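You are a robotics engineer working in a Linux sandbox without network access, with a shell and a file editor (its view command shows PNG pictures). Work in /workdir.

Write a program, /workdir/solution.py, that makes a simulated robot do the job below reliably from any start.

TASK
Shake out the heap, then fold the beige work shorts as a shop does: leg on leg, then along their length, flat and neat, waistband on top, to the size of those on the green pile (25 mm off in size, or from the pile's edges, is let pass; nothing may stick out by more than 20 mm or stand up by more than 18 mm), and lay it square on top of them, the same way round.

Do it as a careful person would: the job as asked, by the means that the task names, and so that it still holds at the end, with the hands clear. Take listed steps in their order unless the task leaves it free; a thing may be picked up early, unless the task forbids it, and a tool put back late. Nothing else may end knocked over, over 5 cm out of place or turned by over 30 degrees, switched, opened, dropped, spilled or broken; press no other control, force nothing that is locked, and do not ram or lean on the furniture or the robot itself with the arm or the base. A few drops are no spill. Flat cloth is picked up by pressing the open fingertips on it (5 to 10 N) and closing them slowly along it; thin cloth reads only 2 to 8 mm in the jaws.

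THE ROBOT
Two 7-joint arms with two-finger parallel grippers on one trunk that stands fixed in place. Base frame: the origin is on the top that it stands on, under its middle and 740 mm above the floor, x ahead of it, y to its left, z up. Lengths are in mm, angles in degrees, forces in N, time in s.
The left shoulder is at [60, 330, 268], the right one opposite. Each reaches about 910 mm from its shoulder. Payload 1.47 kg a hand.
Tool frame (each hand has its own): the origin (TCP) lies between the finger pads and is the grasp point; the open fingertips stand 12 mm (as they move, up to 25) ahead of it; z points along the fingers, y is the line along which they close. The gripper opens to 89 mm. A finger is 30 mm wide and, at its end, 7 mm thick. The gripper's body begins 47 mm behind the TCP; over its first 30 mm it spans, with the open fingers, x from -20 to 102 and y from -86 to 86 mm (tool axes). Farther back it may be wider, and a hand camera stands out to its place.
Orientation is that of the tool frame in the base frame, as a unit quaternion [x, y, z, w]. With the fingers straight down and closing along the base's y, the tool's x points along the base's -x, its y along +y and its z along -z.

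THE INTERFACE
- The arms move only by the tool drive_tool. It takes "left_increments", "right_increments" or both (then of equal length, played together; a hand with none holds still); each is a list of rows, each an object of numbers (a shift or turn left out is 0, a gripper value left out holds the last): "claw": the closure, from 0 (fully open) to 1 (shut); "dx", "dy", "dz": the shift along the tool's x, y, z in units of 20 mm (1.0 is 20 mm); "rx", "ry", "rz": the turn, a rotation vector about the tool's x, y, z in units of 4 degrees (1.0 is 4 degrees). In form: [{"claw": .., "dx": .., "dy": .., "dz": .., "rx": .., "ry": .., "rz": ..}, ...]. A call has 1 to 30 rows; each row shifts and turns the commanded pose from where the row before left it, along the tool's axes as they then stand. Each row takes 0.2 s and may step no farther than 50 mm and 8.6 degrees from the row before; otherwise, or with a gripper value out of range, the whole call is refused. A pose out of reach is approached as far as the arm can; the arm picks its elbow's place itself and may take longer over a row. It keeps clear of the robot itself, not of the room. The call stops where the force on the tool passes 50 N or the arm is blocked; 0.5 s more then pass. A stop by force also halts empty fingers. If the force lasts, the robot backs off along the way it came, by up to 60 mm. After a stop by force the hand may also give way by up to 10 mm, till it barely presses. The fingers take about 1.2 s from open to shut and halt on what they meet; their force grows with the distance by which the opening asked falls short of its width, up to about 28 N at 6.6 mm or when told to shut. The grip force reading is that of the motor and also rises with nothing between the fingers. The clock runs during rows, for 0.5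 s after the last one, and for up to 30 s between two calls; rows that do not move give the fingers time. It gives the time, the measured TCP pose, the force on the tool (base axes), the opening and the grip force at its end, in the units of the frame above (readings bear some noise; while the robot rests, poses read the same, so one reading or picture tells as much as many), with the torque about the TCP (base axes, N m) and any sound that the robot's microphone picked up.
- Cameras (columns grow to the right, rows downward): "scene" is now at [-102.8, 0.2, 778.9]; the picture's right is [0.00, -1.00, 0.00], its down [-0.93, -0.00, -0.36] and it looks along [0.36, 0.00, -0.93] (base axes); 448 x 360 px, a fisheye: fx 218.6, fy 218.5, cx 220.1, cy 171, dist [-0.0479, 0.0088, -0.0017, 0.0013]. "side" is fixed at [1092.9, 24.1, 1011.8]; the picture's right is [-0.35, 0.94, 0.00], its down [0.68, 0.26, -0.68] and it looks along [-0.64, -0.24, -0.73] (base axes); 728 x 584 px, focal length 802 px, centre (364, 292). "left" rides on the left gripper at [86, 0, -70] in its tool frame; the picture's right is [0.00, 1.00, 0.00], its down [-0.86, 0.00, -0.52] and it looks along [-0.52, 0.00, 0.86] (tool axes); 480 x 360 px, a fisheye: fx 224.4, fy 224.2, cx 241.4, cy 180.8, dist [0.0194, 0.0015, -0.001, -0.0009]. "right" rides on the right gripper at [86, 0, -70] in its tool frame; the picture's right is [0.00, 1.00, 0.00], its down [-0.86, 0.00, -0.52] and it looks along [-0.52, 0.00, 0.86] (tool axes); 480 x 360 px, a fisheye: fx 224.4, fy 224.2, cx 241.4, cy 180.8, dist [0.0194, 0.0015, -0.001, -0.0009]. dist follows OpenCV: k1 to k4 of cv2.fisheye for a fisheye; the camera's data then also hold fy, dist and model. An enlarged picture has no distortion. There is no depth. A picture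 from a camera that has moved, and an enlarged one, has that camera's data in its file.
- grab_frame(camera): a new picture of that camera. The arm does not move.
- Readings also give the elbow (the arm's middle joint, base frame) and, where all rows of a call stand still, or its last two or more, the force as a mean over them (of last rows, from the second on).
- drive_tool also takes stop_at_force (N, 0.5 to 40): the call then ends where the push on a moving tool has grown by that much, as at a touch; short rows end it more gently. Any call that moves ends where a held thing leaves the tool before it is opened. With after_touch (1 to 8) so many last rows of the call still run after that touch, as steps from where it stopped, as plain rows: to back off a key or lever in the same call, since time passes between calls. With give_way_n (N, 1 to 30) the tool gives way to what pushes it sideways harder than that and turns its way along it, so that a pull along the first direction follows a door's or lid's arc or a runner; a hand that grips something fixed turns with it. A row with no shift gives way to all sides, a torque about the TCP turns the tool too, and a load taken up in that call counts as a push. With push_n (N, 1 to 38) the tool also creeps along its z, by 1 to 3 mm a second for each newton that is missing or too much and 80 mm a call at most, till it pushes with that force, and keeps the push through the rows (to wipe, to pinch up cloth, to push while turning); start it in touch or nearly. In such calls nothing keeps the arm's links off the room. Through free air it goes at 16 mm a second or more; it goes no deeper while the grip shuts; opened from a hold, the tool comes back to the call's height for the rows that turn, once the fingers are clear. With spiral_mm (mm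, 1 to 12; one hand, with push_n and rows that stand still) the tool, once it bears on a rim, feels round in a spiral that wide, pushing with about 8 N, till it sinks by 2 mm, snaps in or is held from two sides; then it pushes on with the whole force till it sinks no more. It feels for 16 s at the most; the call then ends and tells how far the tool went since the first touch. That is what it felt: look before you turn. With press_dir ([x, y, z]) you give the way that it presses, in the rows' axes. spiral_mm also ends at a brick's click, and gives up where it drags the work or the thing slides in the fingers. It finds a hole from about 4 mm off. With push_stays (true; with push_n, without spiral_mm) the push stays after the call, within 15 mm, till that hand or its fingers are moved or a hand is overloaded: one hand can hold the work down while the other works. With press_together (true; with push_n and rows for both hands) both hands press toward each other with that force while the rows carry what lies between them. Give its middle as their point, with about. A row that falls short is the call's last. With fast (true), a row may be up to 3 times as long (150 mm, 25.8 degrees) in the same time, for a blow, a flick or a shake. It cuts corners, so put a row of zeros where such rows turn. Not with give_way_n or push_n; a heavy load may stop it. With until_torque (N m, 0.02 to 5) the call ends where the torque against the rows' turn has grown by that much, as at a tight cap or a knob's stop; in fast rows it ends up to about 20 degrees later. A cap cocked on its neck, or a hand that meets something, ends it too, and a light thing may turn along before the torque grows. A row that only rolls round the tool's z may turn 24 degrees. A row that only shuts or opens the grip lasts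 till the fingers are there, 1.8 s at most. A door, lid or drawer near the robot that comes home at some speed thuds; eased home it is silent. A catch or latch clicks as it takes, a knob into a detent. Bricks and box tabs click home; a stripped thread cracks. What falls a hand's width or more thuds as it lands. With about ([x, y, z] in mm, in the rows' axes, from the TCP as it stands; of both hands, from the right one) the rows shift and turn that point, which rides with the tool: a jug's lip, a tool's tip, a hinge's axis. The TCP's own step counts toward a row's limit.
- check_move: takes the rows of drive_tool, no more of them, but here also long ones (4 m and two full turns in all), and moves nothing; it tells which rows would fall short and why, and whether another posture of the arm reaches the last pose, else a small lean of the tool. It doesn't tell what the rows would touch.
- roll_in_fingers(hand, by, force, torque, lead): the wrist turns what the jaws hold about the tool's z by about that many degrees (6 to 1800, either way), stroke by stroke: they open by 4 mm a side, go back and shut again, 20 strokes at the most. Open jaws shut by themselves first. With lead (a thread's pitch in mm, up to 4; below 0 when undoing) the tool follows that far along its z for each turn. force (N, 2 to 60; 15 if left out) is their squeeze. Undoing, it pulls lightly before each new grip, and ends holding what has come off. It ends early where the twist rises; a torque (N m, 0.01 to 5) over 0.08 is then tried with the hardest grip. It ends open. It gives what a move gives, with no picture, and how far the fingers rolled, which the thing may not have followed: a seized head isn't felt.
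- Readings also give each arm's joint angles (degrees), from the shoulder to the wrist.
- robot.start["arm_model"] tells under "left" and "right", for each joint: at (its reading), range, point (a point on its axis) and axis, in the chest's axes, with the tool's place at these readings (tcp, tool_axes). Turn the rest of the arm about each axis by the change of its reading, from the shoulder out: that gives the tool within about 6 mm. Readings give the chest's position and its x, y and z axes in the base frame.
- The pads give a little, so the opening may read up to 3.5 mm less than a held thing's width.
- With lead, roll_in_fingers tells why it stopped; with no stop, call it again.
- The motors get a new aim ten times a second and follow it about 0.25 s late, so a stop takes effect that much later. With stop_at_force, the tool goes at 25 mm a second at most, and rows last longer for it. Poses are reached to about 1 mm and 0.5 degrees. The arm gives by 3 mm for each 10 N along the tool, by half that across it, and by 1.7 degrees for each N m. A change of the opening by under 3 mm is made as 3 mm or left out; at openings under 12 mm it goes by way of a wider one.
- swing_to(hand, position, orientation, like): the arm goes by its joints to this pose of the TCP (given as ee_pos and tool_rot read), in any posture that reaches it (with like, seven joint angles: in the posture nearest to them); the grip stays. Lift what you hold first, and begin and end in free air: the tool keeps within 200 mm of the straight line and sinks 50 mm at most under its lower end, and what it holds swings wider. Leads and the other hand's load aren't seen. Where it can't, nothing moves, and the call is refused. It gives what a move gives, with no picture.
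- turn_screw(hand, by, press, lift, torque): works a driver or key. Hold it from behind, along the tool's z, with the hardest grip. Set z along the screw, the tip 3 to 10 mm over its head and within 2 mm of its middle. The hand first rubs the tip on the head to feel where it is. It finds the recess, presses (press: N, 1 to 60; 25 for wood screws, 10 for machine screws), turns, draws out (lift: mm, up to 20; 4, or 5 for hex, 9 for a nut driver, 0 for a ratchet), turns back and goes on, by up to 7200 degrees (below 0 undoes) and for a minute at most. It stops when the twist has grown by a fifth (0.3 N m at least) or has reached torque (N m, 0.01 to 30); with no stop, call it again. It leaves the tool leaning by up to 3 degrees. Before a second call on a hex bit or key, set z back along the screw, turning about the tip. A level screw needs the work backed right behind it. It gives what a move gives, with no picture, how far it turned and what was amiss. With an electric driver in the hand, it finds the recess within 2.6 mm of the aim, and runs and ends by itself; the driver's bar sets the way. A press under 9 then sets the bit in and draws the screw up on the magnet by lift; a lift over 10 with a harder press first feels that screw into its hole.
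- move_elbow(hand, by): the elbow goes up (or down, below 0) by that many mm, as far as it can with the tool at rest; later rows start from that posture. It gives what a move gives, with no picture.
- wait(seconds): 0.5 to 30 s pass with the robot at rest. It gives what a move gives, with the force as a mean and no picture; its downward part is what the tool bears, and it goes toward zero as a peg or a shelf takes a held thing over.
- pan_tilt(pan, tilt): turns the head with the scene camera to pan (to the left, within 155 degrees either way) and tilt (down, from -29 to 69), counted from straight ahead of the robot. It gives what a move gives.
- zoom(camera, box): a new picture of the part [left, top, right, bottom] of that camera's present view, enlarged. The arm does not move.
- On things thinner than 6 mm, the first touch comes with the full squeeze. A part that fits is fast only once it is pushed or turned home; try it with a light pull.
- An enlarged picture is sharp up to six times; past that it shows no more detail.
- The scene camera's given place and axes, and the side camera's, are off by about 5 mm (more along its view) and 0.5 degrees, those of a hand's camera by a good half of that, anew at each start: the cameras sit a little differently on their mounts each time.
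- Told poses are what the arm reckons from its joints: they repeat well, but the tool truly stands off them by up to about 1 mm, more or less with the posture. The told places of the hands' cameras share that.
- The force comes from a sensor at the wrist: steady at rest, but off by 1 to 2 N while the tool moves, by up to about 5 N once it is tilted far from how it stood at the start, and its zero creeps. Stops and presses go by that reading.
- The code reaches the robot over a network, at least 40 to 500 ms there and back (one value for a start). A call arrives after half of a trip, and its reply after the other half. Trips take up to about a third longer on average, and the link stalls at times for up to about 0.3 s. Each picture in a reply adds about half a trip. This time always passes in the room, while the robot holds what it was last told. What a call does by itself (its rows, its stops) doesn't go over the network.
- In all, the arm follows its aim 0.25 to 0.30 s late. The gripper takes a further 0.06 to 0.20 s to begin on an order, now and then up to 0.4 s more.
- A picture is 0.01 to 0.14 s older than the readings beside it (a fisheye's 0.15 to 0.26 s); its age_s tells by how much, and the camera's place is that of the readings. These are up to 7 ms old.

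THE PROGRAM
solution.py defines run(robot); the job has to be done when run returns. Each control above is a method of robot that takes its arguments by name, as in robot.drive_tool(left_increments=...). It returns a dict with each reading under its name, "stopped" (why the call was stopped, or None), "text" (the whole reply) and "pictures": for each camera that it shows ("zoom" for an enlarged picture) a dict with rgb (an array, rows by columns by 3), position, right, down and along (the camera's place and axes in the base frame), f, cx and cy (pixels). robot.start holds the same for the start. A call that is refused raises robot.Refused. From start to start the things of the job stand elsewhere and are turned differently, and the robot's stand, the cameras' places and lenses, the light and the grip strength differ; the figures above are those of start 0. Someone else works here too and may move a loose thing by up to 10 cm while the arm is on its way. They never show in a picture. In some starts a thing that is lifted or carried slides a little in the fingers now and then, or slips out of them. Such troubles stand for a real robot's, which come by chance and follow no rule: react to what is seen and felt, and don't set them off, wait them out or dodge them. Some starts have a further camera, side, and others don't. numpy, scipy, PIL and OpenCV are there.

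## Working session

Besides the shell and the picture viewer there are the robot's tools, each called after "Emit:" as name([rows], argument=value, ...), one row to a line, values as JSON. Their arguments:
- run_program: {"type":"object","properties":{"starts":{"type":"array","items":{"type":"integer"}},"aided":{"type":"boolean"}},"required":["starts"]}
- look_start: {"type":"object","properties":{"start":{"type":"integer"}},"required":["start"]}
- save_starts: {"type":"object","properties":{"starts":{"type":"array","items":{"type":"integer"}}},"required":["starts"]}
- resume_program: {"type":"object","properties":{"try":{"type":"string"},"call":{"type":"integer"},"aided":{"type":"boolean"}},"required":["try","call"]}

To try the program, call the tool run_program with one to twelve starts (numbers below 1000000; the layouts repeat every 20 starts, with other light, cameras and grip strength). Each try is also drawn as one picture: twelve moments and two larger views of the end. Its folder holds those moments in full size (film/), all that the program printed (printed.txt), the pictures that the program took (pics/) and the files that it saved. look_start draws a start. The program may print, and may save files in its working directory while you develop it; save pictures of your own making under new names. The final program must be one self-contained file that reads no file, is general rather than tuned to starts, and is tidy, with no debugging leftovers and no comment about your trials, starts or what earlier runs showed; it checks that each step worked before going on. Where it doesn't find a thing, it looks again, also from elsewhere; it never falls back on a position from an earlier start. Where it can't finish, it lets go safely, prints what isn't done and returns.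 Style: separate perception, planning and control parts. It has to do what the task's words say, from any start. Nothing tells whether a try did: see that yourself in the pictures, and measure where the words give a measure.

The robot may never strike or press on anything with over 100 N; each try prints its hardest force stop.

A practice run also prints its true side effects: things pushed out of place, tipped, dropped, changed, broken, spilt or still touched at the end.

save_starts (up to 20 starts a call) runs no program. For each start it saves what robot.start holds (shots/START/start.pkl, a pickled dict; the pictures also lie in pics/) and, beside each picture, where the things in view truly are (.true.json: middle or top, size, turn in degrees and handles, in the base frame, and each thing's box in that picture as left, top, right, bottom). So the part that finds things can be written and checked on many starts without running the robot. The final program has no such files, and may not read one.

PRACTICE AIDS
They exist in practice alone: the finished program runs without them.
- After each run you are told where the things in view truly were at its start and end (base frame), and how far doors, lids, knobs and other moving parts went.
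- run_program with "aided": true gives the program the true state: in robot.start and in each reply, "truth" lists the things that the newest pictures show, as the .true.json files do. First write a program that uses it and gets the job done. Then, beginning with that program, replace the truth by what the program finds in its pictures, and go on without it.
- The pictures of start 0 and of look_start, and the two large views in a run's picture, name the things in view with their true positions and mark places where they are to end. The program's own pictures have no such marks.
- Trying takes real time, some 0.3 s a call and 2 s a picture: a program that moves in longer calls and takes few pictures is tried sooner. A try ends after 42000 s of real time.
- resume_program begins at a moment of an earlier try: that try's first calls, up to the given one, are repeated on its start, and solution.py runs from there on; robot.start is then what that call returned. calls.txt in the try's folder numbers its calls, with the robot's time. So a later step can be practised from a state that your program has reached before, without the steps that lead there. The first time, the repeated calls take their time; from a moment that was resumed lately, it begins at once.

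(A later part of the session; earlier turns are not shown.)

```bash
cd /workdir; sed -n 825,1483p solution.py
```

```text
    def rise(self, hands, z=SWING_Z):
        if low := self.below(hands, z - 10):
            self.move({hand: [reach(hand, p[:2], z, p[3])] for hand, p in low.items()}, room=-np.inf)

    def below(self, hands, z):
        return {hand: self.pose(hand) for hand in hands if self.pose(hand)[2] < z}


# ---------------------------------------------------------------- planning

PARK = {'left': pose((330, 470), 400, 0), 'right': pose((250, -335), 850, 0, (70, 0))}
LOOKOUTS = [(445, -100), (445, 100), (480, -200), (450, 220)]
SIDE = {'left': 1, 'right': -1}
TOUCH_Z, HOVER_Z, PAT_Z = 40., 180., PILE_TOP + 29
Bite = namedtuple('Bite', 'opening inset sweep tilt', defaults=(0., 0.))
NIP, SCOOP, PLEAT, TUFT = Bite(32., 11.), Bite(32., 10., 10., 5.), Bite(36., 24.), Bite(36., 48.)
SECOND_BITES = {NIP: SCOOP, SCOOP: PLEAT, PLEAT: TUFT}
FOLD_GRIP, FOLD_DEPTH = 236., 34.        # second fold: how far from the waist the edges are gripped, and how deep
SHORT, ONWARD = 3., 6.                   # first fold: how far the hands end from the mirrored places of their grips
VEER, LAID_AT, MIDDLE = 11., 235., 124.  # on the pile: how far left the hands begin, where their middle ends,
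SKEW = 8.                                # and how far the left hand ends ahead of the right one
TENSION = 6.                             # N, in the stretched waistband
TURNS = {'facing': (0, 90, 180, 30), 'averted': (180, 250, 0, 150)}
LAYING_OUT, DRAGGING = ((.3, 500), (.65, 260), (1, 45)), ((.35, 620), (.7, 480), (1, 300), (1, 45))


def natural_yaw(hand, xy):
    return bearing(np.asarray(xy) - BASE[hand])


def viewpoint(place, z=490):
    """Where a hand's camera has this place in the middle of its picture."""
    return pose(np.asarray(place) - [110, 0], z, 0, (15, 0))


class Grip:
    """A hand's pinch of a spot on the outline, with the jaws closing along the way into the cloth."""

    def __init__(self, hand, spot, bite=NIP, facing=None, level=0.):
        self.hand, self.spot, self.bite, self.level = hand, spot, bite, level
        natural = natural_yaw(hand, spot.tip)
        self.yaw = near_angle(near_angle(bearing(self.inward) + 90, natural if facing is None else facing, 180), natural)

    @property
    def inward(self):
        return self.spot.inward

    @property
    def xy(self):
        return self.spot.tip + self.bite.inset * self.inward

    def above(self, z):
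        lean = self.bite.tilt * self.inward
        return reach(self.hand, self.xy - (z - 28) * np.radians(lean), z + self.level, self.yaw, lean)

    def approach(self):
        """From where the hand looks at the spot, clear of the other arm's shoulder, down to the cloth."""
        away = self.xy - BASE[other(self.hand)]
        aside = unit(away) * max(0, 250 - np.linalg.norm(away))
        return [self.above(HOVER_Z) + np.r_[aside, 0, 0, 0, 0], self.above(85), self.above(TOUCH_Z)]

    def bite_deeper(self):
        self.bite = SECOND_BITES.get(self.bite, self.bite._replace(inset=self.bite.inset + 5))


class EndGrip(Grip):
    """A grip on what is taken for an end of the waistband. The hand's camera is facing along the band, or averted from it."""

    def __init__(self, hand, corner, facing=None, bite=NIP):
        super().__init__(hand, corner, bite, facing)
        self.camera = 'facing' if heading(self.yaw) @ corner.band > 0 else 'averted'
        self.trails = 0

    def turn(self):
        """How the hand is turned for the next trail. At first the band comes to lie on the robot's side."""
        return TURNS[self.camera][self.trails % len(TURNS[self.camera])]


class BrimGrip(Grip):
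    """A grip along the free edge of a corner that barely shows from under a fold."""

    def __init__(self, hand, corner):
        self.edge = corner.free_edges[0]
        super().__init__(hand, corner)

    @property
    def inward(self):
        return self.edge

    def drawing_path(self):
        outward = unit((self.spot.inward @ self.edge) * self.edge - self.spot.inward)
        return [reach(self.hand, self.xy + out * outward, z, self.yaw) for out, z in ((15, 45), (60, TOUCH_Z))]


class LegsGrip(Grip):
    """A grip round the edges of both legs: the outer finger sweeps them, so many mm deep, up to the inner one."""
    THICKNESS = 3.3

    def __init__(self, hand, spot, depth):
        super().__init__(hand, spot)
        self.depth = 0
        self.bite_deeper(depth)

    def bite_deeper(self, by=5):
        self.depth += by
        opening = self.depth + 7
        self.bite = Bite(opening, inset=opening / 2 - 7, sweep=opening / 2 - 2, tilt=10.)

    def peeking_path(self, tip):
        """From where the fingertips have shut, up and leaning so that the camera sees beneath them, and down again."""
        return [reach(self.hand, tip + shift * self.inward, z, self.yaw, lean * self.inward)
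                for shift, z, lean in ((8, 100, 25), (-10, TOUCH_Z, 10))]


def fetching_path(grip, heap):
    """Drags a corner out of the heap to where the other hand gets at it well."""
    goal = np.array([300, -20 + 50 * SIDE[grip.hand]])
    yaw = grip.yaw + near_angle(bearing(heap - goal) - bearing(grip.inward), 0)
    return [grip.above(80), reach(grip.hand, goal - 30 * unit(goal - grip.xy), 80, yaw), reach(grip.hand, goal, TOUCH_Z, yaw)]


def trail_path(grip, start, edge, pile):
    """Up till the shorts hang from this hand, and down along the table, so that they trail out behind it."""
    hand, far, left = grip.hand, min(edge - 120, 520), pile.frame.origin[1]
    turn, stations = (grip.turn(), LAYING_OUT) if isinstance(grip, EndGrip) else (90, DRAGGING)
    first, last = np.array({'left': ((far, -270), (290, min(left - 60, 210))),
                            'right': ((far, left - 100), (380, -320 if turn else -345))}[hand])
    high = np.array([420, -80])
    yaw = near_angle(bearing(last - first) + 90 * SIDE[hand], natural_yaw(hand, high)) + turn * SIDE[hand]
    return [reach(hand, (start[:2] + high) / 2, max(400, start[2]), start[3]),
            reach(hand, high, 720, yaw, (25, -25 * SIDE[hand])), reach(hand, first, 700, yaw),
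            *[reach(hand, first + share * (last - first), z, yaw) for share, z in stations]]


def far_end_merit(corner, holder, scene, trails):
    """How much a corner of the trailed shorts looks like the far end of the waistband that is held at this place."""
    offset, stitches = corner.tip - holder, min(corner.stitches, 30)
    distance, doubt = np.linalg.norm(offset), {1: 0, 2: 6}.get(trails, 12) if offset @ scene.near_side(holder) > 20 else 12
    astray = 2 * max(0, 190 - distance) + max(0, distance - 350) / 4
    return stitches / 2 + min(distance - 250, 60) / 10 - max(0, corner.angle - 108) / 3 - astray - doubt


class Spread:
    """Waypoints (ahead, height) of both hands with these grips on the waistband.

    The shorts are drawn in over the table's far edge, so high that a sagging waistband is not turned under by it."""

    def __init__(self, edge, pile, grips):
        self.yaws = {grip.hand: SIDE[grip.hand] * {'facing': -110, 'averted': 70}[grip.camera] for grip in grips}
        self.middle = min(-15, pile.frame.origin[1] - 305)
        waist_x = max(edge - 475, 60 + np.sqrt(max(0, 210 ** 2 - (158 + self.middle) ** 2)))
        self.hang = [(420, 560)]
        self.shake = [(490, 500), (410, 570)] * 2 + self.hang
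        self.draw = [(edge + 60, 520), (edge + 50, 135), (waist_x + 35, 110), (waist_x + 12, 80), (waist_x, 42)]
        self.preview = self.ways(self.hang + self.shake[:1] + self.draw + [(waist_x + 10, 110)], WAIST - 20)

    def ways(self, points, span):
        return {hand: [reach(hand, (x, self.middle + side * span / 2), z, self.yaws[hand]) for x, z in points]
                for hand, side in SIDE.items()}


def turning_path(grip, frame, gap):
    """Over the frame's middle line, as a page is turned; the cloth below the hand begins `gap` off that line."""
    along, across = frame.local(grip.xy)
    turn = near_angle(-2 * (bearing(grip.inward) - frame.angle - 90), 0)
    width = -across - gap
    stations = [(-.55, .58), (0, .9), (0, .88), (.55, .52), (.85, .2), (1, 0)]
    path = []
    for i, (out, up) in enumerate(stations, 1):
        place = frame.place(along + ONWARD * i / 6, out * width + (-gap if i < 3 else gap - SHORT))
        path.append(reach(grip.hand, place, TOUCH_Z + up * (width - 15), grip.yaw + turn * i / 6))
    return path


def cross_fold_grips(lay, halved):
    """Grips on both edges of the halved shorts; the left one goes deeper where the upper leg hides the lower one's edge."""
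    edges = {hand: lay.frame.edge_spot(halved.rim, FOLD_GRIP, side) for hand, side in SIDE.items()}
    lower_leg = lay.frame.edge_spot(lay.scene.rim, FOLD_GRIP, 1)
    hidden = np.clip((lower_leg.tip - edges['left'].tip) @ lower_leg.inward, 0, 25)
    return [Grip('right', edges['right'], SCOOP), LegsGrip('left', edges['left'], hidden + FOLD_DEPTH)]


def carrying_lean(hand, pile):
    """The hands lean apart while they carry the halved shorts."""
    return {'left': -25, 'right': 6}[hand] * pile.frame.axes[1]


def lifting_path(grip, frame, pile):
    place = frame.place(FOLD_GRIP + 10, frame.local(grip.xy)[1] - grip.bite.sweep * SIDE[grip.hand])
    return [reach(grip.hand, place, z, frame.angle, carrying_lean(grip.hand, pile) * share) for z, share in ((100, .5), (355, 1))]


def laying_path(hand, pile, span):
    """The hanging legs touch the pile first and are drawn onto it; the waist's part comes down on top of them."""
    end = LAID_AT + SIDE[hand] * SKEW / 2
    stations = [(44, 1, 350), (44, 1, 276), (64, 1, 231), (end - 34, .1, 100), (end, 0, 72)]
    return [reach(hand, pile.frame.place(along, MIDDLE + VEER * share + SIDE[hand] * span / 2), z, pile.frame.angle,
                  carrying_lean(hand, pile)) for along, share, z in stations]


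def patting_places(packet):
    """Rows over the top layer, to and fro, from the waistband to the fold, so that slack is worked out into the fold."""
    near, right, far, _ = packet.extent
    places = []
    for i, along in enumerate([near + 25, near + 75, *(far - np.array([150, 115, 88, 62, 36, 10]))]):
        row = np.linspace(right + 18, packet.top_edge(along) - 14, min(4 + i // 2, 6))
        places += [packet.frame.place(along, across) for across in row[::(-1) ** i]]
    return places


def patting_path(places, yaw):
    """Straight down and up with the left fingertips. Repeated waypoints let the arm catch up, so that it drags nothing."""
    return [reach('left', xy, PAT_Z + z, yaw) for xy in places for z in (48, 48, 0, 0, 0, 48, 48)]


# ---------------------------------------------------------------- the job

MOST_MISFIT, MOST_RISE = 25., 18.
PATIENCE = 1700.  # seconds after which no new attempt to lay the shorts flat is begun


class Job:
    def __init__(self, robot):
        self.robot, self.arms = robot, Arms(robot)
        self.pile = self.edge = None
        self.hold = None        # where the shorts were last held as they were laid down
        self.ends = {}          # where the hands have just left ends of the waistband
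        self.tried = []         # places that were no good since the shorts last moved
        self.spreads = 0        # how often they have been spread since they were last trailed
        self.drawn_out = False  # whether a corner has been drawn out since then
        self.over_edge = False  # whether they would slide off the table if they were let go
        self.folded = False

    @property
    def clock(self):
        return self.arms.state['clock']

    @property
    def anchor(self):
        """The older of the grips that hold an end of the waistband."""
        return next((grip for grip in self.arms.holding.values() if isinstance(grip, EndGrip)), None)

    # Looking

    def park(self, hand):
        if hand not in self.arms.holding and np.linalg.norm(self.arms.pose(hand) - PARK[hand]) > 10:
            self.arms.begin(hand, [PARK[hand]])

    def picture(self, hand):
        return self.robot.grab_frame(camera=hand)['pictures'][hand]

    def enlarge(self, hand, box):
        return self.robot.zoom(camera=hand, box=box)['pictures']['zoom']

    def look(self, hand, places, kind):
        """Looks down on these places in turn, till what is sought is in sight. Gives it and the wide picture."""
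        self.park(other(hand))
        for place in places:
            self.arms.begin(hand, [viewpoint(place)])
            self.arms.jaws({hand: 80})
            wide = self.picture(hand)
            try:
                return kind([wide] + [self.enlarge(hand, box) for box in tiles(wide, kind([wide]).points)]), wide
            except Setback as setback:
                missing = setback
        raise missing

    def survey(self):
        hand = 'left' if 'right' in self.arms.holding else 'right'
        held = [self.arms.tip(holder) for holder in self.arms.holding]
        scene, wide = self.look(hand, LOOKOUTS, partial(Scene, hands=held))
        self.edge = self.edge or scene.edge
        scene.corners = [corner for corner in scene.corners if corner.tip[0] < self.edge - 5
                         and all(np.linalg.norm(corner.tip - xy) > 150 for xy in held)]
        for corner in scene.corners:
            corner.examine(self.enlarge(hand, box_round(wide, corner.tip + 30 * corner.inward, 65)))
        return scene

    def find_pile(self, green):
        places = ([green.mean(0)] if len(green) else []) + [(450, 450), (450, 200)]
        self.pile, _ = self.look('left', places, Pile)

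    def look_at_packet(self, aside=0):
        packet, _ = self.look('left', [self.pile.points.mean(0) - [0, aside], *LOOKOUTS], partial(Packet, self.pile))
        return packet

    def confirm(self, grip):
        """Looks at the spot from straight above, and moves the grip to where the spot is now."""
        wide, spot = self.picture(grip.hand), grip.spot
        scene = Scene([wide, self.enlarge(grip.hand, box_round(wide, spot.tip, 70))], 10 + grip.level, near=spot.tip)
        alike = [corner.tip for corner in scene.corners if isinstance(spot, Corner) and corner.inward @ spot.inward > .7]
        for places, most in ((alike, 25), (scene.rim, 20)):
            place = min(places, key=lambda xy: np.linalg.norm(xy - spot.tip), default=np.inf)
            if np.linalg.norm(place - spot.tip) < most:
                spot.tip = place
                return
        raise Setback('the shorts are not where they were')

    # Taking hold and letting go

    def take(self, grips, later):
        """Takes these grips, in postures that suit the waypoints that follow; a pinch that gets too little is tried again."""
        arms, ways = self.arms, {grip.hand: grip.approach() + later[grip.hand] for grip in grips}
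        if len(grips) == 2:
            arms.begin_both(ways)
        else:
            self.park(other(grips[0].hand))
            arms.begin(grips[0].hand, ways[grips[0].hand])
        empty = grips
        for last in (False, False, True):
            arms.jaws({grip.hand: 70 for grip in grips})
< truncated lines 312-356 >
...a grip: grip is not self.anchor))[:keep or self.over_edge]
        if busy := {*arms.holding, *arms.below(HANDS, HOVER_Z + 40)} - {grip.hand for grip in kept}:
            self.let_go(sorted(busy))
        arms.stretched = set()
        if kept and kept[0] in lifted:
            self.trail(kept[0])

    # Shaking out

    def trail(self, grip):
        """Lifts and shakes the shorts with one hand and lays them down behind it. It holds on to an end of the waistband."""
        arms, hand = self.arms, grip.hand
        ways = trail_path(grip, arms.pose(hand), self.edge, self.pile)
        self.tried, self.ends, self.hold, self.spreads, self.drawn_out = [ways[-1][:2]], {}, ways[-1][:2], 0, False
        if isinstance(grip, EndGrip):
            grip.trails += 1
        self.park(other(hand))
        arms.move({hand: ways[:1]}, room=-np.inf if self.over_edge else 2)
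        self.over_edge = False
        arms.make_room(hand, ways[1:], 25)
        arms.move({hand: ways[1:2]})
        arms.move({hand: [ways[1] - [0, 0, 70, 0, 0, 0], ways[1]] * 2}, step=100, fast=True)
        arms.move({hand: ways[2:3]})
        arms.call('wait', seconds=.5)
        arms.move({hand: ways[3:]}, room=10)
        if not isinstance(grip, EndGrip):
            self.let_go([hand])

    def take_and_trail(self, grip):
        self.take([grip], {grip.hand: trail_path(grip, grip.above(TOUCH_Z), self.edge, self.pile)})
        self.trail(grip)

    def is_fresh(self, xy):
        """Whether these places are off the pile and have not been tried."""
        return np.all([self.pile.beyond(xy) > 15] + [np.linalg.norm(xy - place, axis=-1) > 45 for place in self.tried], 0)

    def ease(self, grip):
        """How well a hand gets at its grip, with the other hand parked. Fingers that lean out of the cloth pinch badly."""
        parked = self.arms.chains[other(grip.hand)].best_posture([PARK[other(grip.hand)]])[0]
        room, lean = self.arms.foresee(grip.hand, grip.approach(), parked)[1], grip.above(TOUCH_Z)[4:]
        return min(room, 35) - np.linalg.norm(lean) - 6 * max(0, -lean @ grip.inward)

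    def easiest(self, kind, spot):
        """This kind of grip with the hand that gets at the spot better, or None if neither does."""
        eases = {grip: self.ease(grip) for grip in (kind(hand, spot) for hand in HANDS[::1 if spot.tip[1] > -80 else -1])}
        return max(eases, key=eases.get) if max(eases.values()) > 0 else None

    def likely_ends(self, scene):
        """Gives, the likeliest first, the corners not yet tried that may be ends of the waistband."""
        corners = sorted(scene.corners, key=Corner.merit, reverse=True)
        just_left = [scene.corner_at(place) for place in self.ends.values()]
        for corner in just_left + [corner for corner in corners if self.hold is None or corner.is_likely()]:
            if self.is_fresh(corner.tip):
                self.tried.append(corner.tip)
                yield corner

    def take_from_heap(self, scene):
        """Takes a likely end of the waistband, with the camera facing along the band, or fetches it for the hand of that side."""
        for corner in self.likely_ends(scene):
            own, helper = EndGrip(corner.hand(), corner, bearing(corner.band)), Grip(other(corner.hand()), corner)
            if self.ease(own) > 15:
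                return self.take_and_trail(own)
            if self.ease(helper) > -10:
                return self.fetch(helper, scene)
        self.hang_by_far_tip(scene)

    def take_one_end(self, scene):
        for corner in self.likely_ends(scene):
            if grip := self.easiest(EndGrip, corner):
                return self.take_and_trail(grip)
        self.hang_by_far_tip(scene)

    def fetch(self, grip, scene):
        ways = {grip.hand: fetching_path(grip, scene.points.mean(0))}
        self.take([grip], ways)
        self.arms.move(ways, step=30)
        self.tried, self.ends = [], {grip.hand: self.arms.tip(grip.hand)}
        self.let_go([grip.hand])

    def hang_by_far_tip(self, scene):
        """Trails the shorts by the place farthest from the last hold. From a hem, an end of the waistband hangs low."""
        distances = np.linalg.norm(scene.rim - (BASE['right'] if self.hold is None else self.hold), axis=1)
        for _ in range(8):
            tip = Corner(scene.rim, np.argmax(distances * self.is_fresh(scene.rim) * (scene.rim[:, 0] < self.edge - 40)))
            self.tried.append(tip.tip)
            if grip := self.easiest(partial(Grip, bite=PLEAT), tip):
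                return self.take_and_trail(grip)
        self.tried = []
        self.pull_out(scene, (350, 0), 0)

    def pull_out(self, scene, near, level):
        """Takes the shorts by a tuft well inside their outline, and trails them over the table."""
        hand = 'left' if scene.points[:, 1].mean() > 0 else 'right'
        self.take_and_trail(Grip(hand, scene.thick_spot(near), TUFT, level=level))

    def take_other_end(self, scene):
        """Takes the waistband's far end and spreads the shorts. If it is hidden, they are trailed again another way round."""
        anchor, holder = self.anchor, self.arms.tip(self.anchor.hand)
        merit = partial(far_end_merit, holder=holder, scene=scene, trails=anchor.trails)
        corner = max((corner for corner in scene.corners if self.is_fresh(corner.tip)), key=merit, default=None)
        if corner is None or merit(corner) < -3:
            mistaken = any(corner.is_sure() and np.linalg.norm(corner.tip - holder) > WAIST + 40 for corner in scene.corners)
            if not mistaken and anchor.trails < len(TURNS[anchor.camera]):
                return self.trail(anchor)
            self.let_go([anchor.hand])
            return self.take_one_end(scene)
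        if len(corner.free_edges) == 1 and not self.drawn_out:
            return self.draw_out(BrimGrip(other(anchor.hand), corner))
        self.tried.append(corner.tip)
        corner.band = unit(holder - corner.tip)
        self.take_and_spread([anchor, EndGrip(other(anchor.hand), corner, bearing(-corner.band), SCOOP)])

    def draw_out(self, grip):
        self.drawn_out, ways = True, {grip.hand: grip.drawing_path()}
        self.take([grip], ways)
        self.arms.move(ways, step=20)
        self.let_go([grip.hand])

    def take_and_spread(self, grips):
        """Spreads the shorts by these two grips. If they turn out not to be the waistband's ends, one of them trails on."""
        spread, new = Spread(self.edge, self.pile, grips), [grip for grip in grips if grip.hand not in self.arms.holding]
        self.take(new, {grip.hand: [grip.above(200), *spread.preview[grip.hand]] for grip in new})
        convincing = grips[1].spot.is_likely()
        if WAIST - (80 if convincing else 50) < self.lift_and_stretch(spread) < WAIST + 20:
            return self.shake_and_lay(spread)
        kept, dropped = grips[::-1] if convincing and grips[0].trails > 1 else grips
        self.arms.move(spread.ways(spread.hang, np.clip(self.arms.span() - 60, 190, 300)))
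        self.let_go([dropped.hand])
        self.trail(kept)

    def lift_and_stretch(self, spread):
        """Lifts the shorts with both hands and feels how much cloth there is between them."""
        arms = self.arms
        arms.move({hand: [reach(hand, arms.tip(hand), 200, arms.pose(hand)[3])] for hand in HANDS})
        arms.move(spread.ways(spread.hang, np.clip(arms.span() - 10, 190, 320)))
        for hand in HANDS:
            arms.make_room(hand, spread.preview[hand], 15)
        span = self.stretch(heading(90), TENSION, WAIST + 35)
        return span

    def shake_and_lay(self, spread):
        arms, span = self.arms, self.arms.span() - 6
        self.spreads += 1
        for grip in arms.holding.values():
            grip.trails = 0
        arms.move(spread.ways(spread.hang, span - 7))
        arms.move(spread.ways(spread.shake, span - 7), step=120, fast=True)
        self.over_edge = True
        arms.move(spread.ways(spread.draw, span), step=35)
        self.over_edge = False
        self.ends = {hand: arms.tip(hand) for hand in HANDS}
        self.tried, self.hold = [], np.mean(list(self.ends.values()), 0)
        self.let_go()

    def shake_out(self):
        """One step toward shorts that lie flat. Gives their lay once they do."""
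        scene = self.survey()
        if self.pile is None:
            self.find_pile(GRID[largest(scene.colours['green'])])
        if self.anchor:
            return self.take_other_end(scene)
        if np.mean(self.pile.beyond(scene.points) < 0) > .25:
            return self.pull_out(self.look_at_packet(), self.pile.frame.place(0, 150), PILE_TOP + 15)
        if len(self.ends) == 2:
            lay = Lay(scene, self.ends)
            if lay.is_flat(leeway=np.interp(self.clock, (.4 * PATIENCE, .8 * PATIENCE), (1, 2))):
                return lay
            if not lay.is_wide():
                self.ends = {}
            if lay.shows_waist() and self.spreads < 2:
                return self.take_and_spread([EndGrip(hand, lay.corners[hand], 90) for hand in HANDS[::-1]])
        return self.take_from_heap(scene) if self.hold is None else self.take_one_end(scene)

    # Folding

    def fold_leg_on_leg(self, lay):
        """Turns the right half over onto the left one. Gives the halved shorts as they then lie."""
        frame = lay.frame
        along = min(420, frame.local(np.array([self.edge - 30, frame.origin[1] - 270]))[0])
        grips = [Grip('right', frame.edge_spot(lay.scene.rim, along, -1)), EndGrip('left', lay.corners['right'])]
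        ways = {grip.hand: turning_path(grip, frame, {'left': 0, 'right': 25}[grip.hand]) for grip in grips}
        self.arms.stretched = {'right'}
        self.take(grips, ways)
        self.ends = {}
        self.arms.move(ways, step=30)
        self.let_go()
        self.find_pile(self.pile.points)
        halved, _ = self.look('right', [frame.place(210, 150), *LOOKOUTS], partial(Scene, level=18))
        if lay.halving_error(halved) > 38:
            raise Setback('the legs do not lie on each other')
        return halved

    def fold_onto_pile(self, lay, halved):
        """Lifts the halved shorts by both ends of the second fold and draws the two hanging parts onto the pile."""
        arms, pile, grips = self.arms, self.pile, cross_fold_grips(lay, halved)
        lift = {grip.hand: lifting_path(grip, lay.frame, pile) for grip in grips}
        arms.stretched = {'right'}
        self.take(grips, {hand: lift[hand] + laying_path(hand, pile, 200) for hand in HANDS})
        arms.move(lift, step=30)
        span = self.stretch(lay.frame.axes[1], 2.5, arms.span() + 200) - 4
        ways = {hand: laying_path(hand, pile, span) for hand in HANDS}
        arms.move({hand: way[:1] for hand, way in ways.items()}, step=30)
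        arms.call('wait', seconds=1.)
        arms.move({hand: way[1:] for hand, way in ways.items()}, step=25)
        self.let_go(z=220)

    # Flattening

    def pat(self, places, turn):
        arms, yaw = self.arms, self.pile.frame.angle + turn
        ends = patting_path([places[0], places[-1]], yaw)
        arms.begin('left', [ends[0] + [0, 0, 90, 0, 0, 0], *ends])
        arms.jaws({'left': 0})
        for first in range(0, len(places), 4):
            try:
                arms.move({'left': patting_path(places[first:first + 4], yaw)}, step=49)
            except Setback:
                arms.rise(['left'])
        arms.rise(['left'], 220)

    def measure_relief(self, packet):
        near, right, far, left = packet.extent
        bounds = np.array([packet.frame.place(along, across) for along in (near, far) for across in (right, left - 25)])
        views = [viewpoint(packet.frame.place(*place), 340) for place in ((210, 55), (210, 195), (100, 125))]
        self.arms.begin('left', views)
        self.arms.jaws({'left': 80})
        pictures = []
        for view in views:
            self.arms.move({'left': [view]})
            pictures.append(self.enlarge('left', box_over(self.picture('left'), bounds, PILE_TOP + 35)))
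        return Relief(packet, pictures)

    def pat_flat(self, packet):
        """Pats the whole top, then the humps that are left. Gives how far the highest one still stands up."""
        places = patting_places(packet)
        for turn in (90, 0, 90, 45):
            self.pat(places, turn)
            relief = self.measure_relief(packet)
            if relief.rise.max() < 11:
                break
            places = relief.humps(8)
        return relief.rise.max()

    def checked_packet(self, most):
        """Looks at the shorts on the pile, and once more from elsewhere before it finds them badly laid."""
        for aside in (0, 90):
            packet = self.look_at_packet(aside)
            if packet.misfit <= most:
                return packet
        raise Flaw(f'the folded shorts are {packet.misfit:.0f} mm off the edges or the size of the pile')

    def finish(self):
        rise = self.pat_flat(self.checked_packet(MOST_MISFIT + 2))
        misfit = self.checked_packet(MOST_MISFIT).misfit
        if rise > MOST_RISE:
            raise Flaw(f'the folded shorts stand up by {rise:.0f} mm')
        print(f'The shorts lie folded on the pile, {misfit:.0f} mm off its edges or size at most, and stand up by {rise:.0f} mm.')

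    def advance(self):
        """Does the next step. True once the job is done."""
        if self.folded:
            self.finish()
            return True
        if lay := self.shake_out():
            self.fold_onto_pile(lay, self.fold_leg_on_leg(lay))
            self.folded = True
        return False

    def work(self, steps=80):
        """Gives what went wrong last, or None once the job is done."""
        failure, setbacks = 'the shorts do not come to lie flat', 0
        for _ in range(steps):
            if self.clock > PATIENCE and not self.folded or setbacks > 8:
                break
            try:
                if setbacks:
                    self.recover(keep=setbacks < 3)
                if self.advance():
                    return None
                setbacks = 0
            except Flaw as flaw:
                self.folded = False
                if self.clock > .75 * PATIENCE:
                    return str(flaw)
            except Setback as setback:
                failure, setbacks = str(setback), setbacks + 1
                if setbacks > 1:
                    self.ends.pop('left', None)
                elif not isinstance(setback, Miss):
                    self.tried = self.tried[:-1]
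        return failure

    def clear_away(self):
        for step in (self.recover, partial(self.recover, keep=False), *(partial(self.park, hand) for hand in HANDS)):
            with suppress(Setback):
                step()


def run(robot):
    job = Job(robot)
    failure = job.work()
    job.clear_away()
    if failure:
        print(f'Not done: the shorts do not lie neatly folded on the pile; {failure}.')
```

Emit:
run_program(starts=[192,193,194,195,196,197,198,199,204,228,229,230])

```text
start 192: the program ran to its end; ended at 421 s after 205 calls; force stops 0; side effects: none; picture: runs/063_start192/film.png
truly, at the start (base frame, mm): beige work shorts middle [394.0, -250.0, 30.0], its own corners (two of the hem, then the upper outer ends) [[443.0, -239.0, 1.0], [398.0, -137.0, 1.0], [282.0, -159.0, 4.0], [311.0, -300.0, 3.0]], the middle of its top edge [343.0, -183.0, 1.0], 19% lying open
truly, at the end (base frame, mm): beige work shorts middle [421.0, 433.0, 42.0], its own corners (two of the hem, then the upper outer ends) [[364.0, 571.0, 34.0], [333.0, 584.0, 45.0], [302.0, 494.0, 34.0], [282.0, 472.0, 41.0]], the middle of its top edge [291.0, 308.0, 34.0], 31% lying open; folded green shorts middle [405.0, 449.0, 24.0], turned 91.0 degrees; folded green shorts middle [413.0, 451.0, 8.0], turned 88.0 degrees; duster middle [116.0, 554.0, 19.0], its own corners [[198.0, 500.0, 4.0], [130.0, 561.0, 1.0], [146.0, 602.0, 25.0], [34.0, 445.0, 2.0]], 28% lying open
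The shorts lie folded on the pile, 12 mm off its edges or size at most, and stand up by 10 mm.

start 193: the program ran to its end; ended at 476 s after 213 calls; force stops 0; side effects: none; picture: runs/063_start193/film.png
truly, at the start (base frame, mm): beige work shorts middle [431.0, -259.0, 30.0], its own corners (two of the hem, then the upper outer ends) [[479.0, -247.0, 1.0], [430.0, -146.0, 1.0], [315.0, -173.0, 4.0], [349.0, -313.0, 3.0]], the middle of its top edge [377.0, -194.0, 1.0], 19% lying open
truly, at the end (base frame, mm): beige work shorts middle [504.0, 421.0, 42.0], its own corners (two of the hem, then the upper outer ends) [[438.0, 567.0, 34.0], [415.0, 564.0, 46.0], [384.0, 467.0, 42.0], [344.0, 449.0, 35.0]], the middle of its top edge [389.0, 286.0, 33.0], 30% lying open; duster middle [216.0, 554.0, 19.0], its own corners [[298.0, 500.0, 4.0], [230.0, 561.0, 1.0], [246.0, 602.0, 25.0], [134.0, 445.0, 2.0]], 28% lying open; folded green shorts middle [489.0, 439.0, 24.0], turned 96.0 degrees; folded green shorts middle [495.0, 437.0, 8.0], turned 93.0 degrees
The shorts lie folded on the pile, 13 mm off its edges or size at most, and stand up by 13 mm.

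start 194: the program ran to its end; ended at 496 s after 257 calls; force stops 0; side effects: none; picture: runs/063_start194/film.png
truly, at the start (base frame, mm): beige work shorts middle [471.0, -200.0, 30.0], its own corners (two of the hem, then the upper outer ends) [[519.0, -214.0, 1.0], [528.0, -103.0, 1.0], [415.0, -67.0, 4.0], [374.0, -205.0, 3.0]], the middle of its top edge [458.0, -117.0, 1.0], 19% lying open
truly, at the end (base frame, mm): beige work shorts middle [441.0, 434.0, 42.0], its own corners (two of the hem, then the upper outer ends) [[398.0, 581.0, 33.0], [370.0, 593.0, 45.0], [313.0, 486.0, 34.0], [285.0, 479.0, 39.0]], the middle of its top edge [303.0, 314.0, 33.0], 31% lying open; folded green shorts middle [424.0, 453.0, 24.0], turned 92.0 degrees; folded green shorts middle [432.0, 455.0, 8.0], turned 89.0 degrees; duster middle [166.0, 554.0, 19.0], its own corners [[248.0, 500.0, 4.0], [180.0, 561.0, 1.0], [196.0, 603.0, 25.0], [84.0, 445.0, 2.0]], 28% lying open
The shorts lie folded on the pile, 21 mm off its edges or size at most, and stand up by 10 mm.

start 195: the program ran to its end; ended at 412 s after 191 calls; force stops 0; side effects: none; picture: runs/063_start195/film.png
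truly, at the start (base frame, mm): beige work shorts middle [312.0, -196.0, 30.0], its own corners (two of the hem, then the upper outer ends) [[361.0, -200.0, 1.0], [346.0, -89.0, 1.0], [228.0, -79.0, 4.0], [217.0, -222.0, 3.0]], the middle of its top edge [280.0, -118.0, 1.0], 19% lying open
truly, at the end (base frame, mm): beige work shorts middle [397.0, 475.0, 42.0], its own corners (two of the hem, then the upper outer ends) [[303.0, 595.0, 34.0], [264.0, 593.0, 45.0], [259.0, 515.0, 35.0], [259.0, 491.0, 49.0]], the middle of its top edge [298.0, 339.0, 34.0], 30% lying open; folded green shorts middle [372.0, 500.0, 24.0], turned 100.0 degrees; folded green shorts middle [378.0, 496.0, 8.0], turned 98.0 degrees; duster middle [116.0, 554.0, 19.0], its own corners [[198.0, 500.0, 4.0], [130.0, 561.0, 1.0], [146.0, 603.0, 25.0], [34.0, 445.0, 2.0]], 28% lying open
The shorts lie folded on the pile, 22 mm off its edges or size at most, and stand up by 11 mm.

start 196: the program ran to its end; ended at 403 s after 205 calls; force stops 0; side effects: none; picture: runs/063_start196/film.png
truly, at the start (base frame, mm): beige work shorts middle [439.0, -186.0, 30.0], its own corners (two of the hem, then the upper outer ends) [[488.0, -194.0, 1.0], [482.0, -82.0, 1.0], [366.0, -62.0, 4.0], [343.0, -204.0, 3.0]], the middle of its top edge [415.0, -105.0, 1.0], 19% lying open
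truly, at the end (base frame, mm): beige work shorts middle [480.0, 422.0, 41.0], its own corners (two of the hem, then the upper outer ends) [[434.0, 572.0, 34.0], [392.0, 564.0, 45.0], [354.0, 491.0, 34.0], [336.0, 466.0, 45.0]], the middle of its top edge [344.0, 303.0, 34.0], 32% lying open; folded green shorts middle [460.0, 449.0, 24.0], turned 89.0 degrees; duster middle [216.0, 554.0, 19.0], its own corners [[298.0, 500.0, 4.0], [230.0, 561.0, 1.0], [246.0, 603.0, 25.0], [134.0, 445.0, 2.0]], 28% lying open; folded green shorts middle [469.0, 448.0, 8.0], turned 86.0 degrees
The shorts lie folded on the pile, 25 mm off its edges or size at most, and stand up by 11 mm.

start 197: the program ran to its end; ended at 396 s after 188 calls; force stops 0; side effects: none; picture: runs/063_start197/film.png
truly, at the start (base frame, mm): beige work shorts middle [336.0, -176.0, 30.0], its own corners (two of the hem, then the upper outer ends) [[385.0, -187.0, 1.0], [385.0, -76.0, 1.0], [270.0, -49.0, 4.0], [239.0, -189.0, 3.0]], the middle of its top edge [316.0, -94.0, 1.0], 19% lying open
truly, at the end (base frame, mm): beige work shorts middle [387.0, 448.0, 42.0], its own corners (two of the hem, then the upper outer ends) [[328.0, 591.0, 34.0], [298.0, 592.0, 46.0], [279.0, 526.0, 38.0], [236.0, 480.0, 45.0]], the middle of its top edge [256.0, 345.0, 34.0], 31% lying open; folded green shorts middle [367.0, 461.0, 24.0], turned 94.0 degrees; folded green shorts middle [374.0, 460.0, 8.0], turned 92.0 degrees; duster middle [116.0, 554.0, 19.0], its own corners [[195.0, 491.0, 1.0], [130.0, 561.0, 1.0], [146.0, 603.0, 25.0], [34.0, 445.0, 2.0]], 28% lying open
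The shorts lie folded on the pile, 11 mm off its edges or size at most, and stand up by 10 mm.

start 198: the program ran to its end; ended at 386 s after 204 calls; force stops 0; side effects: none; picture: runs/063_start198/film.png
truly, at the start (base frame, mm): beige work shorts middle [362.0, -274.0, 30.0], its own corners (two of the hem, then the upper outer ends) [[405.0, -300.0, 1.0], [442.0, -195.0, 1.0], [342.0, -132.0, 4.0], [266.0, -254.0, 3.0]], the middle of its top edge [371.0, -190.0, 1.0], 19% lying open
truly, at the end (base frame, mm): beige work shorts middle [404.0, 428.0, 41.0], its own corners (two of the hem, then the upper outer ends) [[342.0, 579.0, 34.0], [294.0, 564.0, 43.0], [267.0, 475.0, 34.0], [277.0, 457.0, 56.0]], the middle of its top edge [281.0, 296.0, 35.0], 32% lying open; folded green shorts middle [388.0, 445.0, 24.0], turned 97.0 degrees; folded green shorts middle [394.0, 443.0, 8.0], turned 95.0 degrees; duster middle [116.0, 554.0, 19.0], its own corners [[198.0, 500.0, 4.0], [130.0, 561.0, 1.0], [146.0, 602.0, 25.0], [34.0, 445.0, 2.0]], 28% lying open
The shorts lie folded on the pile, 11 mm off its edges or size at most, and stand up by 9 mm.

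start 199: the program ran to its end; ended at 1899 s after 1094 calls; force stops 0; side effects: none; picture: runs/063_start199/film.png
truly, at the start (base frame, mm): beige work shorts middle [321.0, -200.0, 30.0], its own corners (two of the hem, then the upper outer ends) [[369.0, -188.0, 1.0], [320.0, -87.0, 1.0], [205.0, -114.0, 4.0], [239.0, -254.0, 3.0]], the middle of its top edge [267.0, -135.0, 1.0], 19% lying open
truly, at the end (base frame, mm): beige work shorts middle [411.0, 416.0, 42.0], its own corners (two of the hem, then the upper outer ends) [[324.0, 577.0, 46.0], [354.0, 536.0, 39.0], [258.0, 450.0, 51.0], [275.0, 458.0, 33.0]], the middle of its top edge [268.0, 293.0, 35.0], 31% lying open; folded green shorts middle [390.0, 433.0, 24.0], turned 97.0 degrees; folded green shorts middle [397.0, 430.0, 8.0], turned 95.0 degrees; duster middle [116.0, 554.0, 19.0], its own corners [[198.0, 500.0, 4.0], [130.0, 561.0, 1.0], [146.0, 602.0, 25.0], [34.0, 445.0, 2.0]], 28% lying open
The shorts lie folded on the pile, 13 mm off its edges or size at most, and stand up by 11 mm.

start 204: the program ran to its end; ended at 352 s after 177 calls; force stops 0; side effects: none; picture: runs/063_start204/film.png
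truly, at the start (base frame, mm): beige work shorts middle [516.0, -269.0, 30.0], its own corners (two of the hem, then the upper outer ends) [[565.0, -280.0, 1.0], [564.0, -168.0, 1.0], [449.0, -142.0, 4.0], [419.0, -283.0, 3.0]], the middle of its top edge [495.0, -188.0, 1.0], 19% lying open
truly, at the end (base frame, mm): beige work shorts middle [493.0, 485.0, 42.0], its own corners (two of the hem, then the upper outer ends) [[427.0, 632.0, 35.0], [394.0, 604.0, 45.0], [365.0, 522.0, 43.0], [334.0, 514.0, 39.0]], the middle of its top edge [378.0, 347.0, 36.0], 32% lying open; folded green shorts middle [465.0, 500.0, 24.0], turned 97.0 degrees; duster middle [216.0, 554.0, 19.0], its own corners [[298.0, 500.0, 4.0], [230.0, 561.0, 1.0], [246.0, 603.0, 25.0], [134.0, 445.0, 2.0]], 28% lying open; folded green shorts middle [472.0, 498.0, 8.0], turned 95.0 degrees
The shorts lie folded on the pile, 20 mm off its edges or size at most, and stand up by 10 mm.

start 228: the program ran to its end; ended at 460 s after 215 calls; force stops 0; side effects: none; picture: runs/063_start228/film.png
truly, at the start (base frame, mm): beige work shorts middle [472.0, -211.0, 30.0], its own corners (two of the hem, then the upper outer ends) [[522.0, -218.0, 1.0], [515.0, -107.0, 1.0], [398.0, -87.0, 4.0], [376.0, -229.0, 3.0]], the middle of its top edge [447.0, -130.0, 1.0], 19% lying open
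truly, at the end (base frame, mm): beige work shorts middle [518.0, 395.0, 42.0], its own corners (two of the hem, then the upper outer ends) [[468.0, 541.0, 34.0], [453.0, 575.0, 39.0], [406.0, 451.0, 35.0], [366.0, 431.0, 37.0]], the middle of its top edge [402.0, 261.0, 33.0], 32% lying open; duster middle [216.0, 554.0, 19.0], its own corners [[298.0, 500.0, 4.0], [230.0, 561.0, 1.0], [246.0, 603.0, 25.0], [134.0, 445.0, 2.0]], 28% lying open; folded green shorts middle [501.0, 414.0, 24.0], turned 93.0 degrees; folded green shorts middle [508.0, 414.0, 8.0], turned 91.0 degrees
The shorts lie folded on the pile, 16 mm off its edges or size at most, and stand up by 13 mm.

start 229: the program ran to its end; ended at 463 s after 220 calls; force stops 0; side effects: none; picture: runs/063_start229/film.png
truly, at the start (base frame, mm): beige work shorts middle [374.0, -210.0, 30.0], its own corners (two of the hem, then the upper outer ends) [[424.0, -211.0, 1.0], [403.0, -101.0, 1.0], [285.0, -96.0, 4.0], [281.0, -240.0, 3.0]], the middle of its top edge [339.0, -133.0, 1.0], 19% lying open
truly, at the end (base frame, mm): beige work shorts middle [374.0, 455.0, 42.0], its own corners (two of the hem, then the upper outer ends) [[339.0, 592.0, 34.0], [290.0, 616.0, 40.0], [281.0, 532.0, 50.0], [231.0, 492.0, 42.0]], the middle of its top edge [244.0, 362.0, 34.0], 32% lying open; folded green shorts middle [368.0, 475.0, 24.0], turned 88.0 degrees; folded green shorts middle [376.0, 473.0, 8.0], turned 85.0 degrees; duster middle [116.0, 554.0, 19.0], its own corners [[208.0, 498.0, 12.0], [131.0, 561.0, 1.0], [146.0, 603.0, 25.0], [34.0, 445.0, 2.0]], 29% lying open
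The shorts lie folded on the pile, 22 mm off its edges or size at most, and stand up by 9 mm.

start 230: the program ran to its end; ended at 332 s after 161 calls; force stops 0; side effects: none; picture: runs/063_start230/film.png
truly, at the start (base frame, mm): beige work shorts middle [449.0, -259.0, 30.0], its own corners (two of the hem, then the upper outer ends) [[498.0, -248.0, 1.0], [453.0, -146.0, 1.0], [337.0, -169.0, 4.0], [366.0, -310.0, 3.0]], the middle of its top edge [398.0, -192.0, 1.0], 19% lying open
truly, at the end (base frame, mm): beige work shorts middle [491.0, 448.0, 41.0], its own corners (two of the hem, then the upper outer ends) [[437.0, 599.0, 36.0], [417.0, 596.0, 46.0], [323.0, 499.0, 35.0], [346.0, 492.0, 53.0]], the middle of its top edge [345.0, 335.0, 34.0], 32% lying open; folded green shorts middle [472.0, 475.0, 24.0], turned 93.0 degrees; duster middle [215.0, 554.0, 19.0], its own corners [[291.0, 495.0, 2.0], [230.0, 561.0, 1.0], [246.0, 603.0, 25.0], [134.0, 445.0, 2.0]], 28% lying open; folded green shorts middle [480.0, 476.0, 8.0], turned 90.0 degrees
The shorts lie folded on the pile, 18 mm off its edges or size at most, and stand up by 9 mm.
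```

```bash
cd /workdir; cp solution.py bak/solution063.py; tar czf bak/dev063.tgz dev; cat tmp/fin.py; echo ------; cat tmp/feat.py; python3 tmp/fin.py runs/063_*; python3 tmp/feat.py runs/063_*
```

```text
import sys; A=sys.argv[1:]
exec(open('/workdir/tmp/pl.py').read())
import os
np.set_printoptions(precision=0,suppress=True)
def looks(d):
    F=sorted([f for f in glob.glob(d+'/pics/*.png') if '/000_' not in f],key=lambda f:int(os.path.basename(f).split('_')[0])); G=[]
    for f in F:
        if 'zoom' in f: G[-1].append(f)
        else: G.append([f])
    return G
def zof(g): return json.load(open(g[0][:-4]+'.json'))['position'][2]
ims=[]
for d in A:
    G=[g for g in looks(d) if 'left' in g[0] and zof(g)>500 and json.load(open(g[0][:-4]+'.json'))['position'][1]>250]
    pile=Pile([pic(f) for f in G[0]])
    try: P=Packet(pile,[pic(f) for f in G[-1]])
    except Setback: continue
    e=P.extent-pile.extent; print(d[-3:],'err',e,'size',P.extent[2:]-P.extent[:2],'pile',pile.extent[2:]-pile.extent[:2])
    s=1.3; F=pile.frame; xy=F.origin+np.stack(np.meshgrid(np.arange(320,-50,-1/s),np.arange(340,-40,-1/s),indexing='ij'),-1)@F.axes
    im=np.dstack([at(P.view[...,k],xy) for k in (2,1,0)]).astype(np.uint8).copy()
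    for l in F.local(pile.rim)[::3]: cv2.circle(im,(int((340-l[1])*s),int((320-l[0])*s)),1,(0,0,255),-1)
    cv2.putText(im,d[-3:],(5,18),0,.6,(0,255,255),2); ims.append(im)
sheet(ims,4)
------
import sys; A=sys.argv[1:]
exec(open('/workdir/tmp/fin.py').read().split('ims=[]')[0].split('\n',1)[1])
T=np.array([[0,1,0],[-.856,0,-.517],[-.517,0,.856]])
def tcp(f):
    p=pic(f); M=camera_axes(p).T@T; t=p['position']-M@[86,0,-70]; return t,M
def prof(F,rim,acs,k):
    L=F.local(rim); return np.array([k(L[np.abs(L[:,1]-a)<2,0]) if (np.abs(L[:,1]-a)<2).any() else np.nan for a in acs])
R=[]
for d in A:
    G=looks(d); P_=[g for g in G if 'left' in g[0] and zof(g)>500 and json.load(open(g[0][:-4]+'.json'))['position'][1]>250]
    pile=Pile([pic(f) for f in P_[0]]); P=Packet(pile,[pic(f) for f in P_[-1]]); F=pile.frame
    i=max(k for k,g in enumerate(G) if 'right' in g[0] and zof(g)>500)
    H=Scene([pic(f) for f in G[i]],18)
    gr,gl=[(lambda t,M:(t+M[:,2]*(t[2]-5)/-M[2,2])[:2])(*tcp(G[i+k][0])) for k in (1,2)]
    HF=Frame(gr,bearing(gl-gr)-90); wn=-prof(HF,H.rim,(25,90,160),np.min); hf=prof(HF,H.rim,(50,260),np.max)
    n=prof(F,P.rim,(30,90,160,225,260),np.min)-prof(F,pile.rim,(30,90,160,225,260),np.min); f=prof(F,P.rim,(60,150,240),np.max)-prof(F,pile.rim,(60,150,240),np.max)
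    out=ndi.distance_transform_edt(~largest(sort_colours(pile.view)['green'])); o=at(out,P.rim).max()
    hull=cv2.convexHull(pile.rim.astype(np.float32)); oh=max(-cv2.pointPolygonTest(hull,tuple(map(float,q)),True) for q in P.rim[::3])
    print(d[5:8],d[-3:],'waist',wn,'hem',hf,'dx %4.0f ang %4.1f'%(F.place(35,124)[0]-gl[0],F.angle-HF.angle),'near',n[:3],'notch',n[3:],'far',f,'out %.0f hull %.0f'%(o,oh),flush=True)
    R.append(np.r_[wn,F.place(35,124)[0]-gl[0],F.angle-HF.angle,n,f,o,oh])
R=np.array(R); print('mean',R.mean(0)); print('std',R.std(0)); np.set_printoptions(precision=1,linewidth=200); print(np.corrcoef(R.T)[[5,7,9,11]])
192 err [ 0.  6. 12. -5.] size [287. 293.] pile [275. 303.]
193 err [-9.  3.  3. -6.] size [284. 292.] pile [272. 301.]
194 err [-6.  2. 14. -6.] size [297. 296.] pile [276. 304.]
195 err [ 11.   0.  17. -21.] size [283. 283.] pile [276. 305.]
196 err [ -3.  -2.  21. -10.] size [299. 296.] pile [276. 305.]
197 err [-1.  5. 10. -1.] size [287. 299.] pile [277. 305.]
198 err [ 9. -4. 11.  1.] size [277. 309.] pile [276. 304.]
199 err [-1.  5. 12.  3.] size [290. 304.] pile [277. 306.]
204 err [ 4.  6. 21.  1.] size [291. 297.] pile [275. 302.]
228 err [-3. -4.  5. 13.] size [286. 323.] pile [278. 307.]
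229 err [-13.  -0.   9.  -6.] size [298. 299.] pile [276. 304.]
230 err [-4. -3. 14. -9.] size [294. 299.] pile [276. 305.]
063 192 waist [224. 237. 244.] hem [151. 130.] dx -146 ang  0.7 near [16.  7. -4.] notch [-15. -10.] far [11. 13.  7.] out 15 hull 13
063 193 waist [227. 235. 242.] hem [225. 233.] dx  -67 ang  4.6 near [ 10.  -1. -15.] notch [-2.  1.] far [-2.  1.  1.] out 15 hull 15
063 194 waist [233. 236. 244.] hem [180. 202.] dx -124 ang -1.0 near [  5.   1. -10.] notch [ 1. 10.] far [13. 12.  8.] out 15 hull 15
063 195 waist [230. 243. 249.] hem [153. 138.] dx -163 ang  8.6 near [32. 24.  7.] notch [-23. -26.] far [17. 12.  6.] out 27 hull 18
063 196 waist [228. 237. 236.] hem [223. 230.] dx  -80 ang -3.2 near [14.  7. -6.] notch [-8. -8.] far [20. 15. 12.] out 21 hull 21
063 197 waist [228. 231. 241.] hem [153. 159.] dx -179 ang  2.1 near [14.  4. -3.] notch [-20.   2.] far [ 9. 11. 12.] out 21 hull 12
063 198 waist [229. 245. 232.] hem [140. 118.] dx -161 ang  7.4 near [14. 13.  5.] notch [-18. -16.] far [ 7. 13. 15.] out 19 hull 15
063 199 waist [247. 239. 242.] hem [125. 104.] dx -179 ang  5.9 near [ 4. -0. -1.] notch [ 3. 12.] far [ 9. 14. 12.] out 15 hull 15
063 204 waist [231. 242. 242.] hem [219. 233.] dx  -61 ang  4.9 near [23. 14. -1.] notch [-2.  6.] far [20. 19. 15.] out 21 hull 21
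063 228 waist [224. 230. 237.] hem [230. 228.] dx  -77 ang  2.2 near [11.  3. -4.] notch [ 7. 13.] far [2. 7. 8.] out 13 hull 13
063 229 waist [233. 233. 234.] hem [160. 159.] dx -171 ang -2.8 near [  5.  -1. -17.] notch [-24. -21.] far [10.  6. -2.] out 24 hull 20
063 230 waist [231. 236. 243.] hem [227. 228.] dx  -66 ang  1.7 near [ 3. -0. -9.] notch [10. 13.] far [14. 14. 12.] out 15 hull 14
mean [ 230.  237.  241. -123.    3.   13.    6.   -5.   -8.   -2.   11.   11.
    9.   18.   16.]
std [ 6.  5.  5. 47.  4.  8.  7.  7. 12. 13.  6.  4.  5.  4.  3.]
[[-0.3  0.5  0.3 -0.   0.5  1.   0.9  0.7 -0.5 -0.5  0.4  0.3  0.2  0.6  0.3]
 [ 0.1  0.6  0.2 -0.3  0.7  0.7  0.8  1.  -0.2 -0.2  0.3  0.6  0.7  0.3 -0.1]
 [ 0.2 -0.4  0.2  0.5 -0.1 -0.5 -0.5 -0.2  0.9  1.  -0.2  0.1  0.4 -0.8 -0.4]
 [ 0.3  0.5  0.2  0.   0.1  0.3  0.4  0.6  0.1  0.1  0.8  1.   0.8  0.2  0.3]]
```

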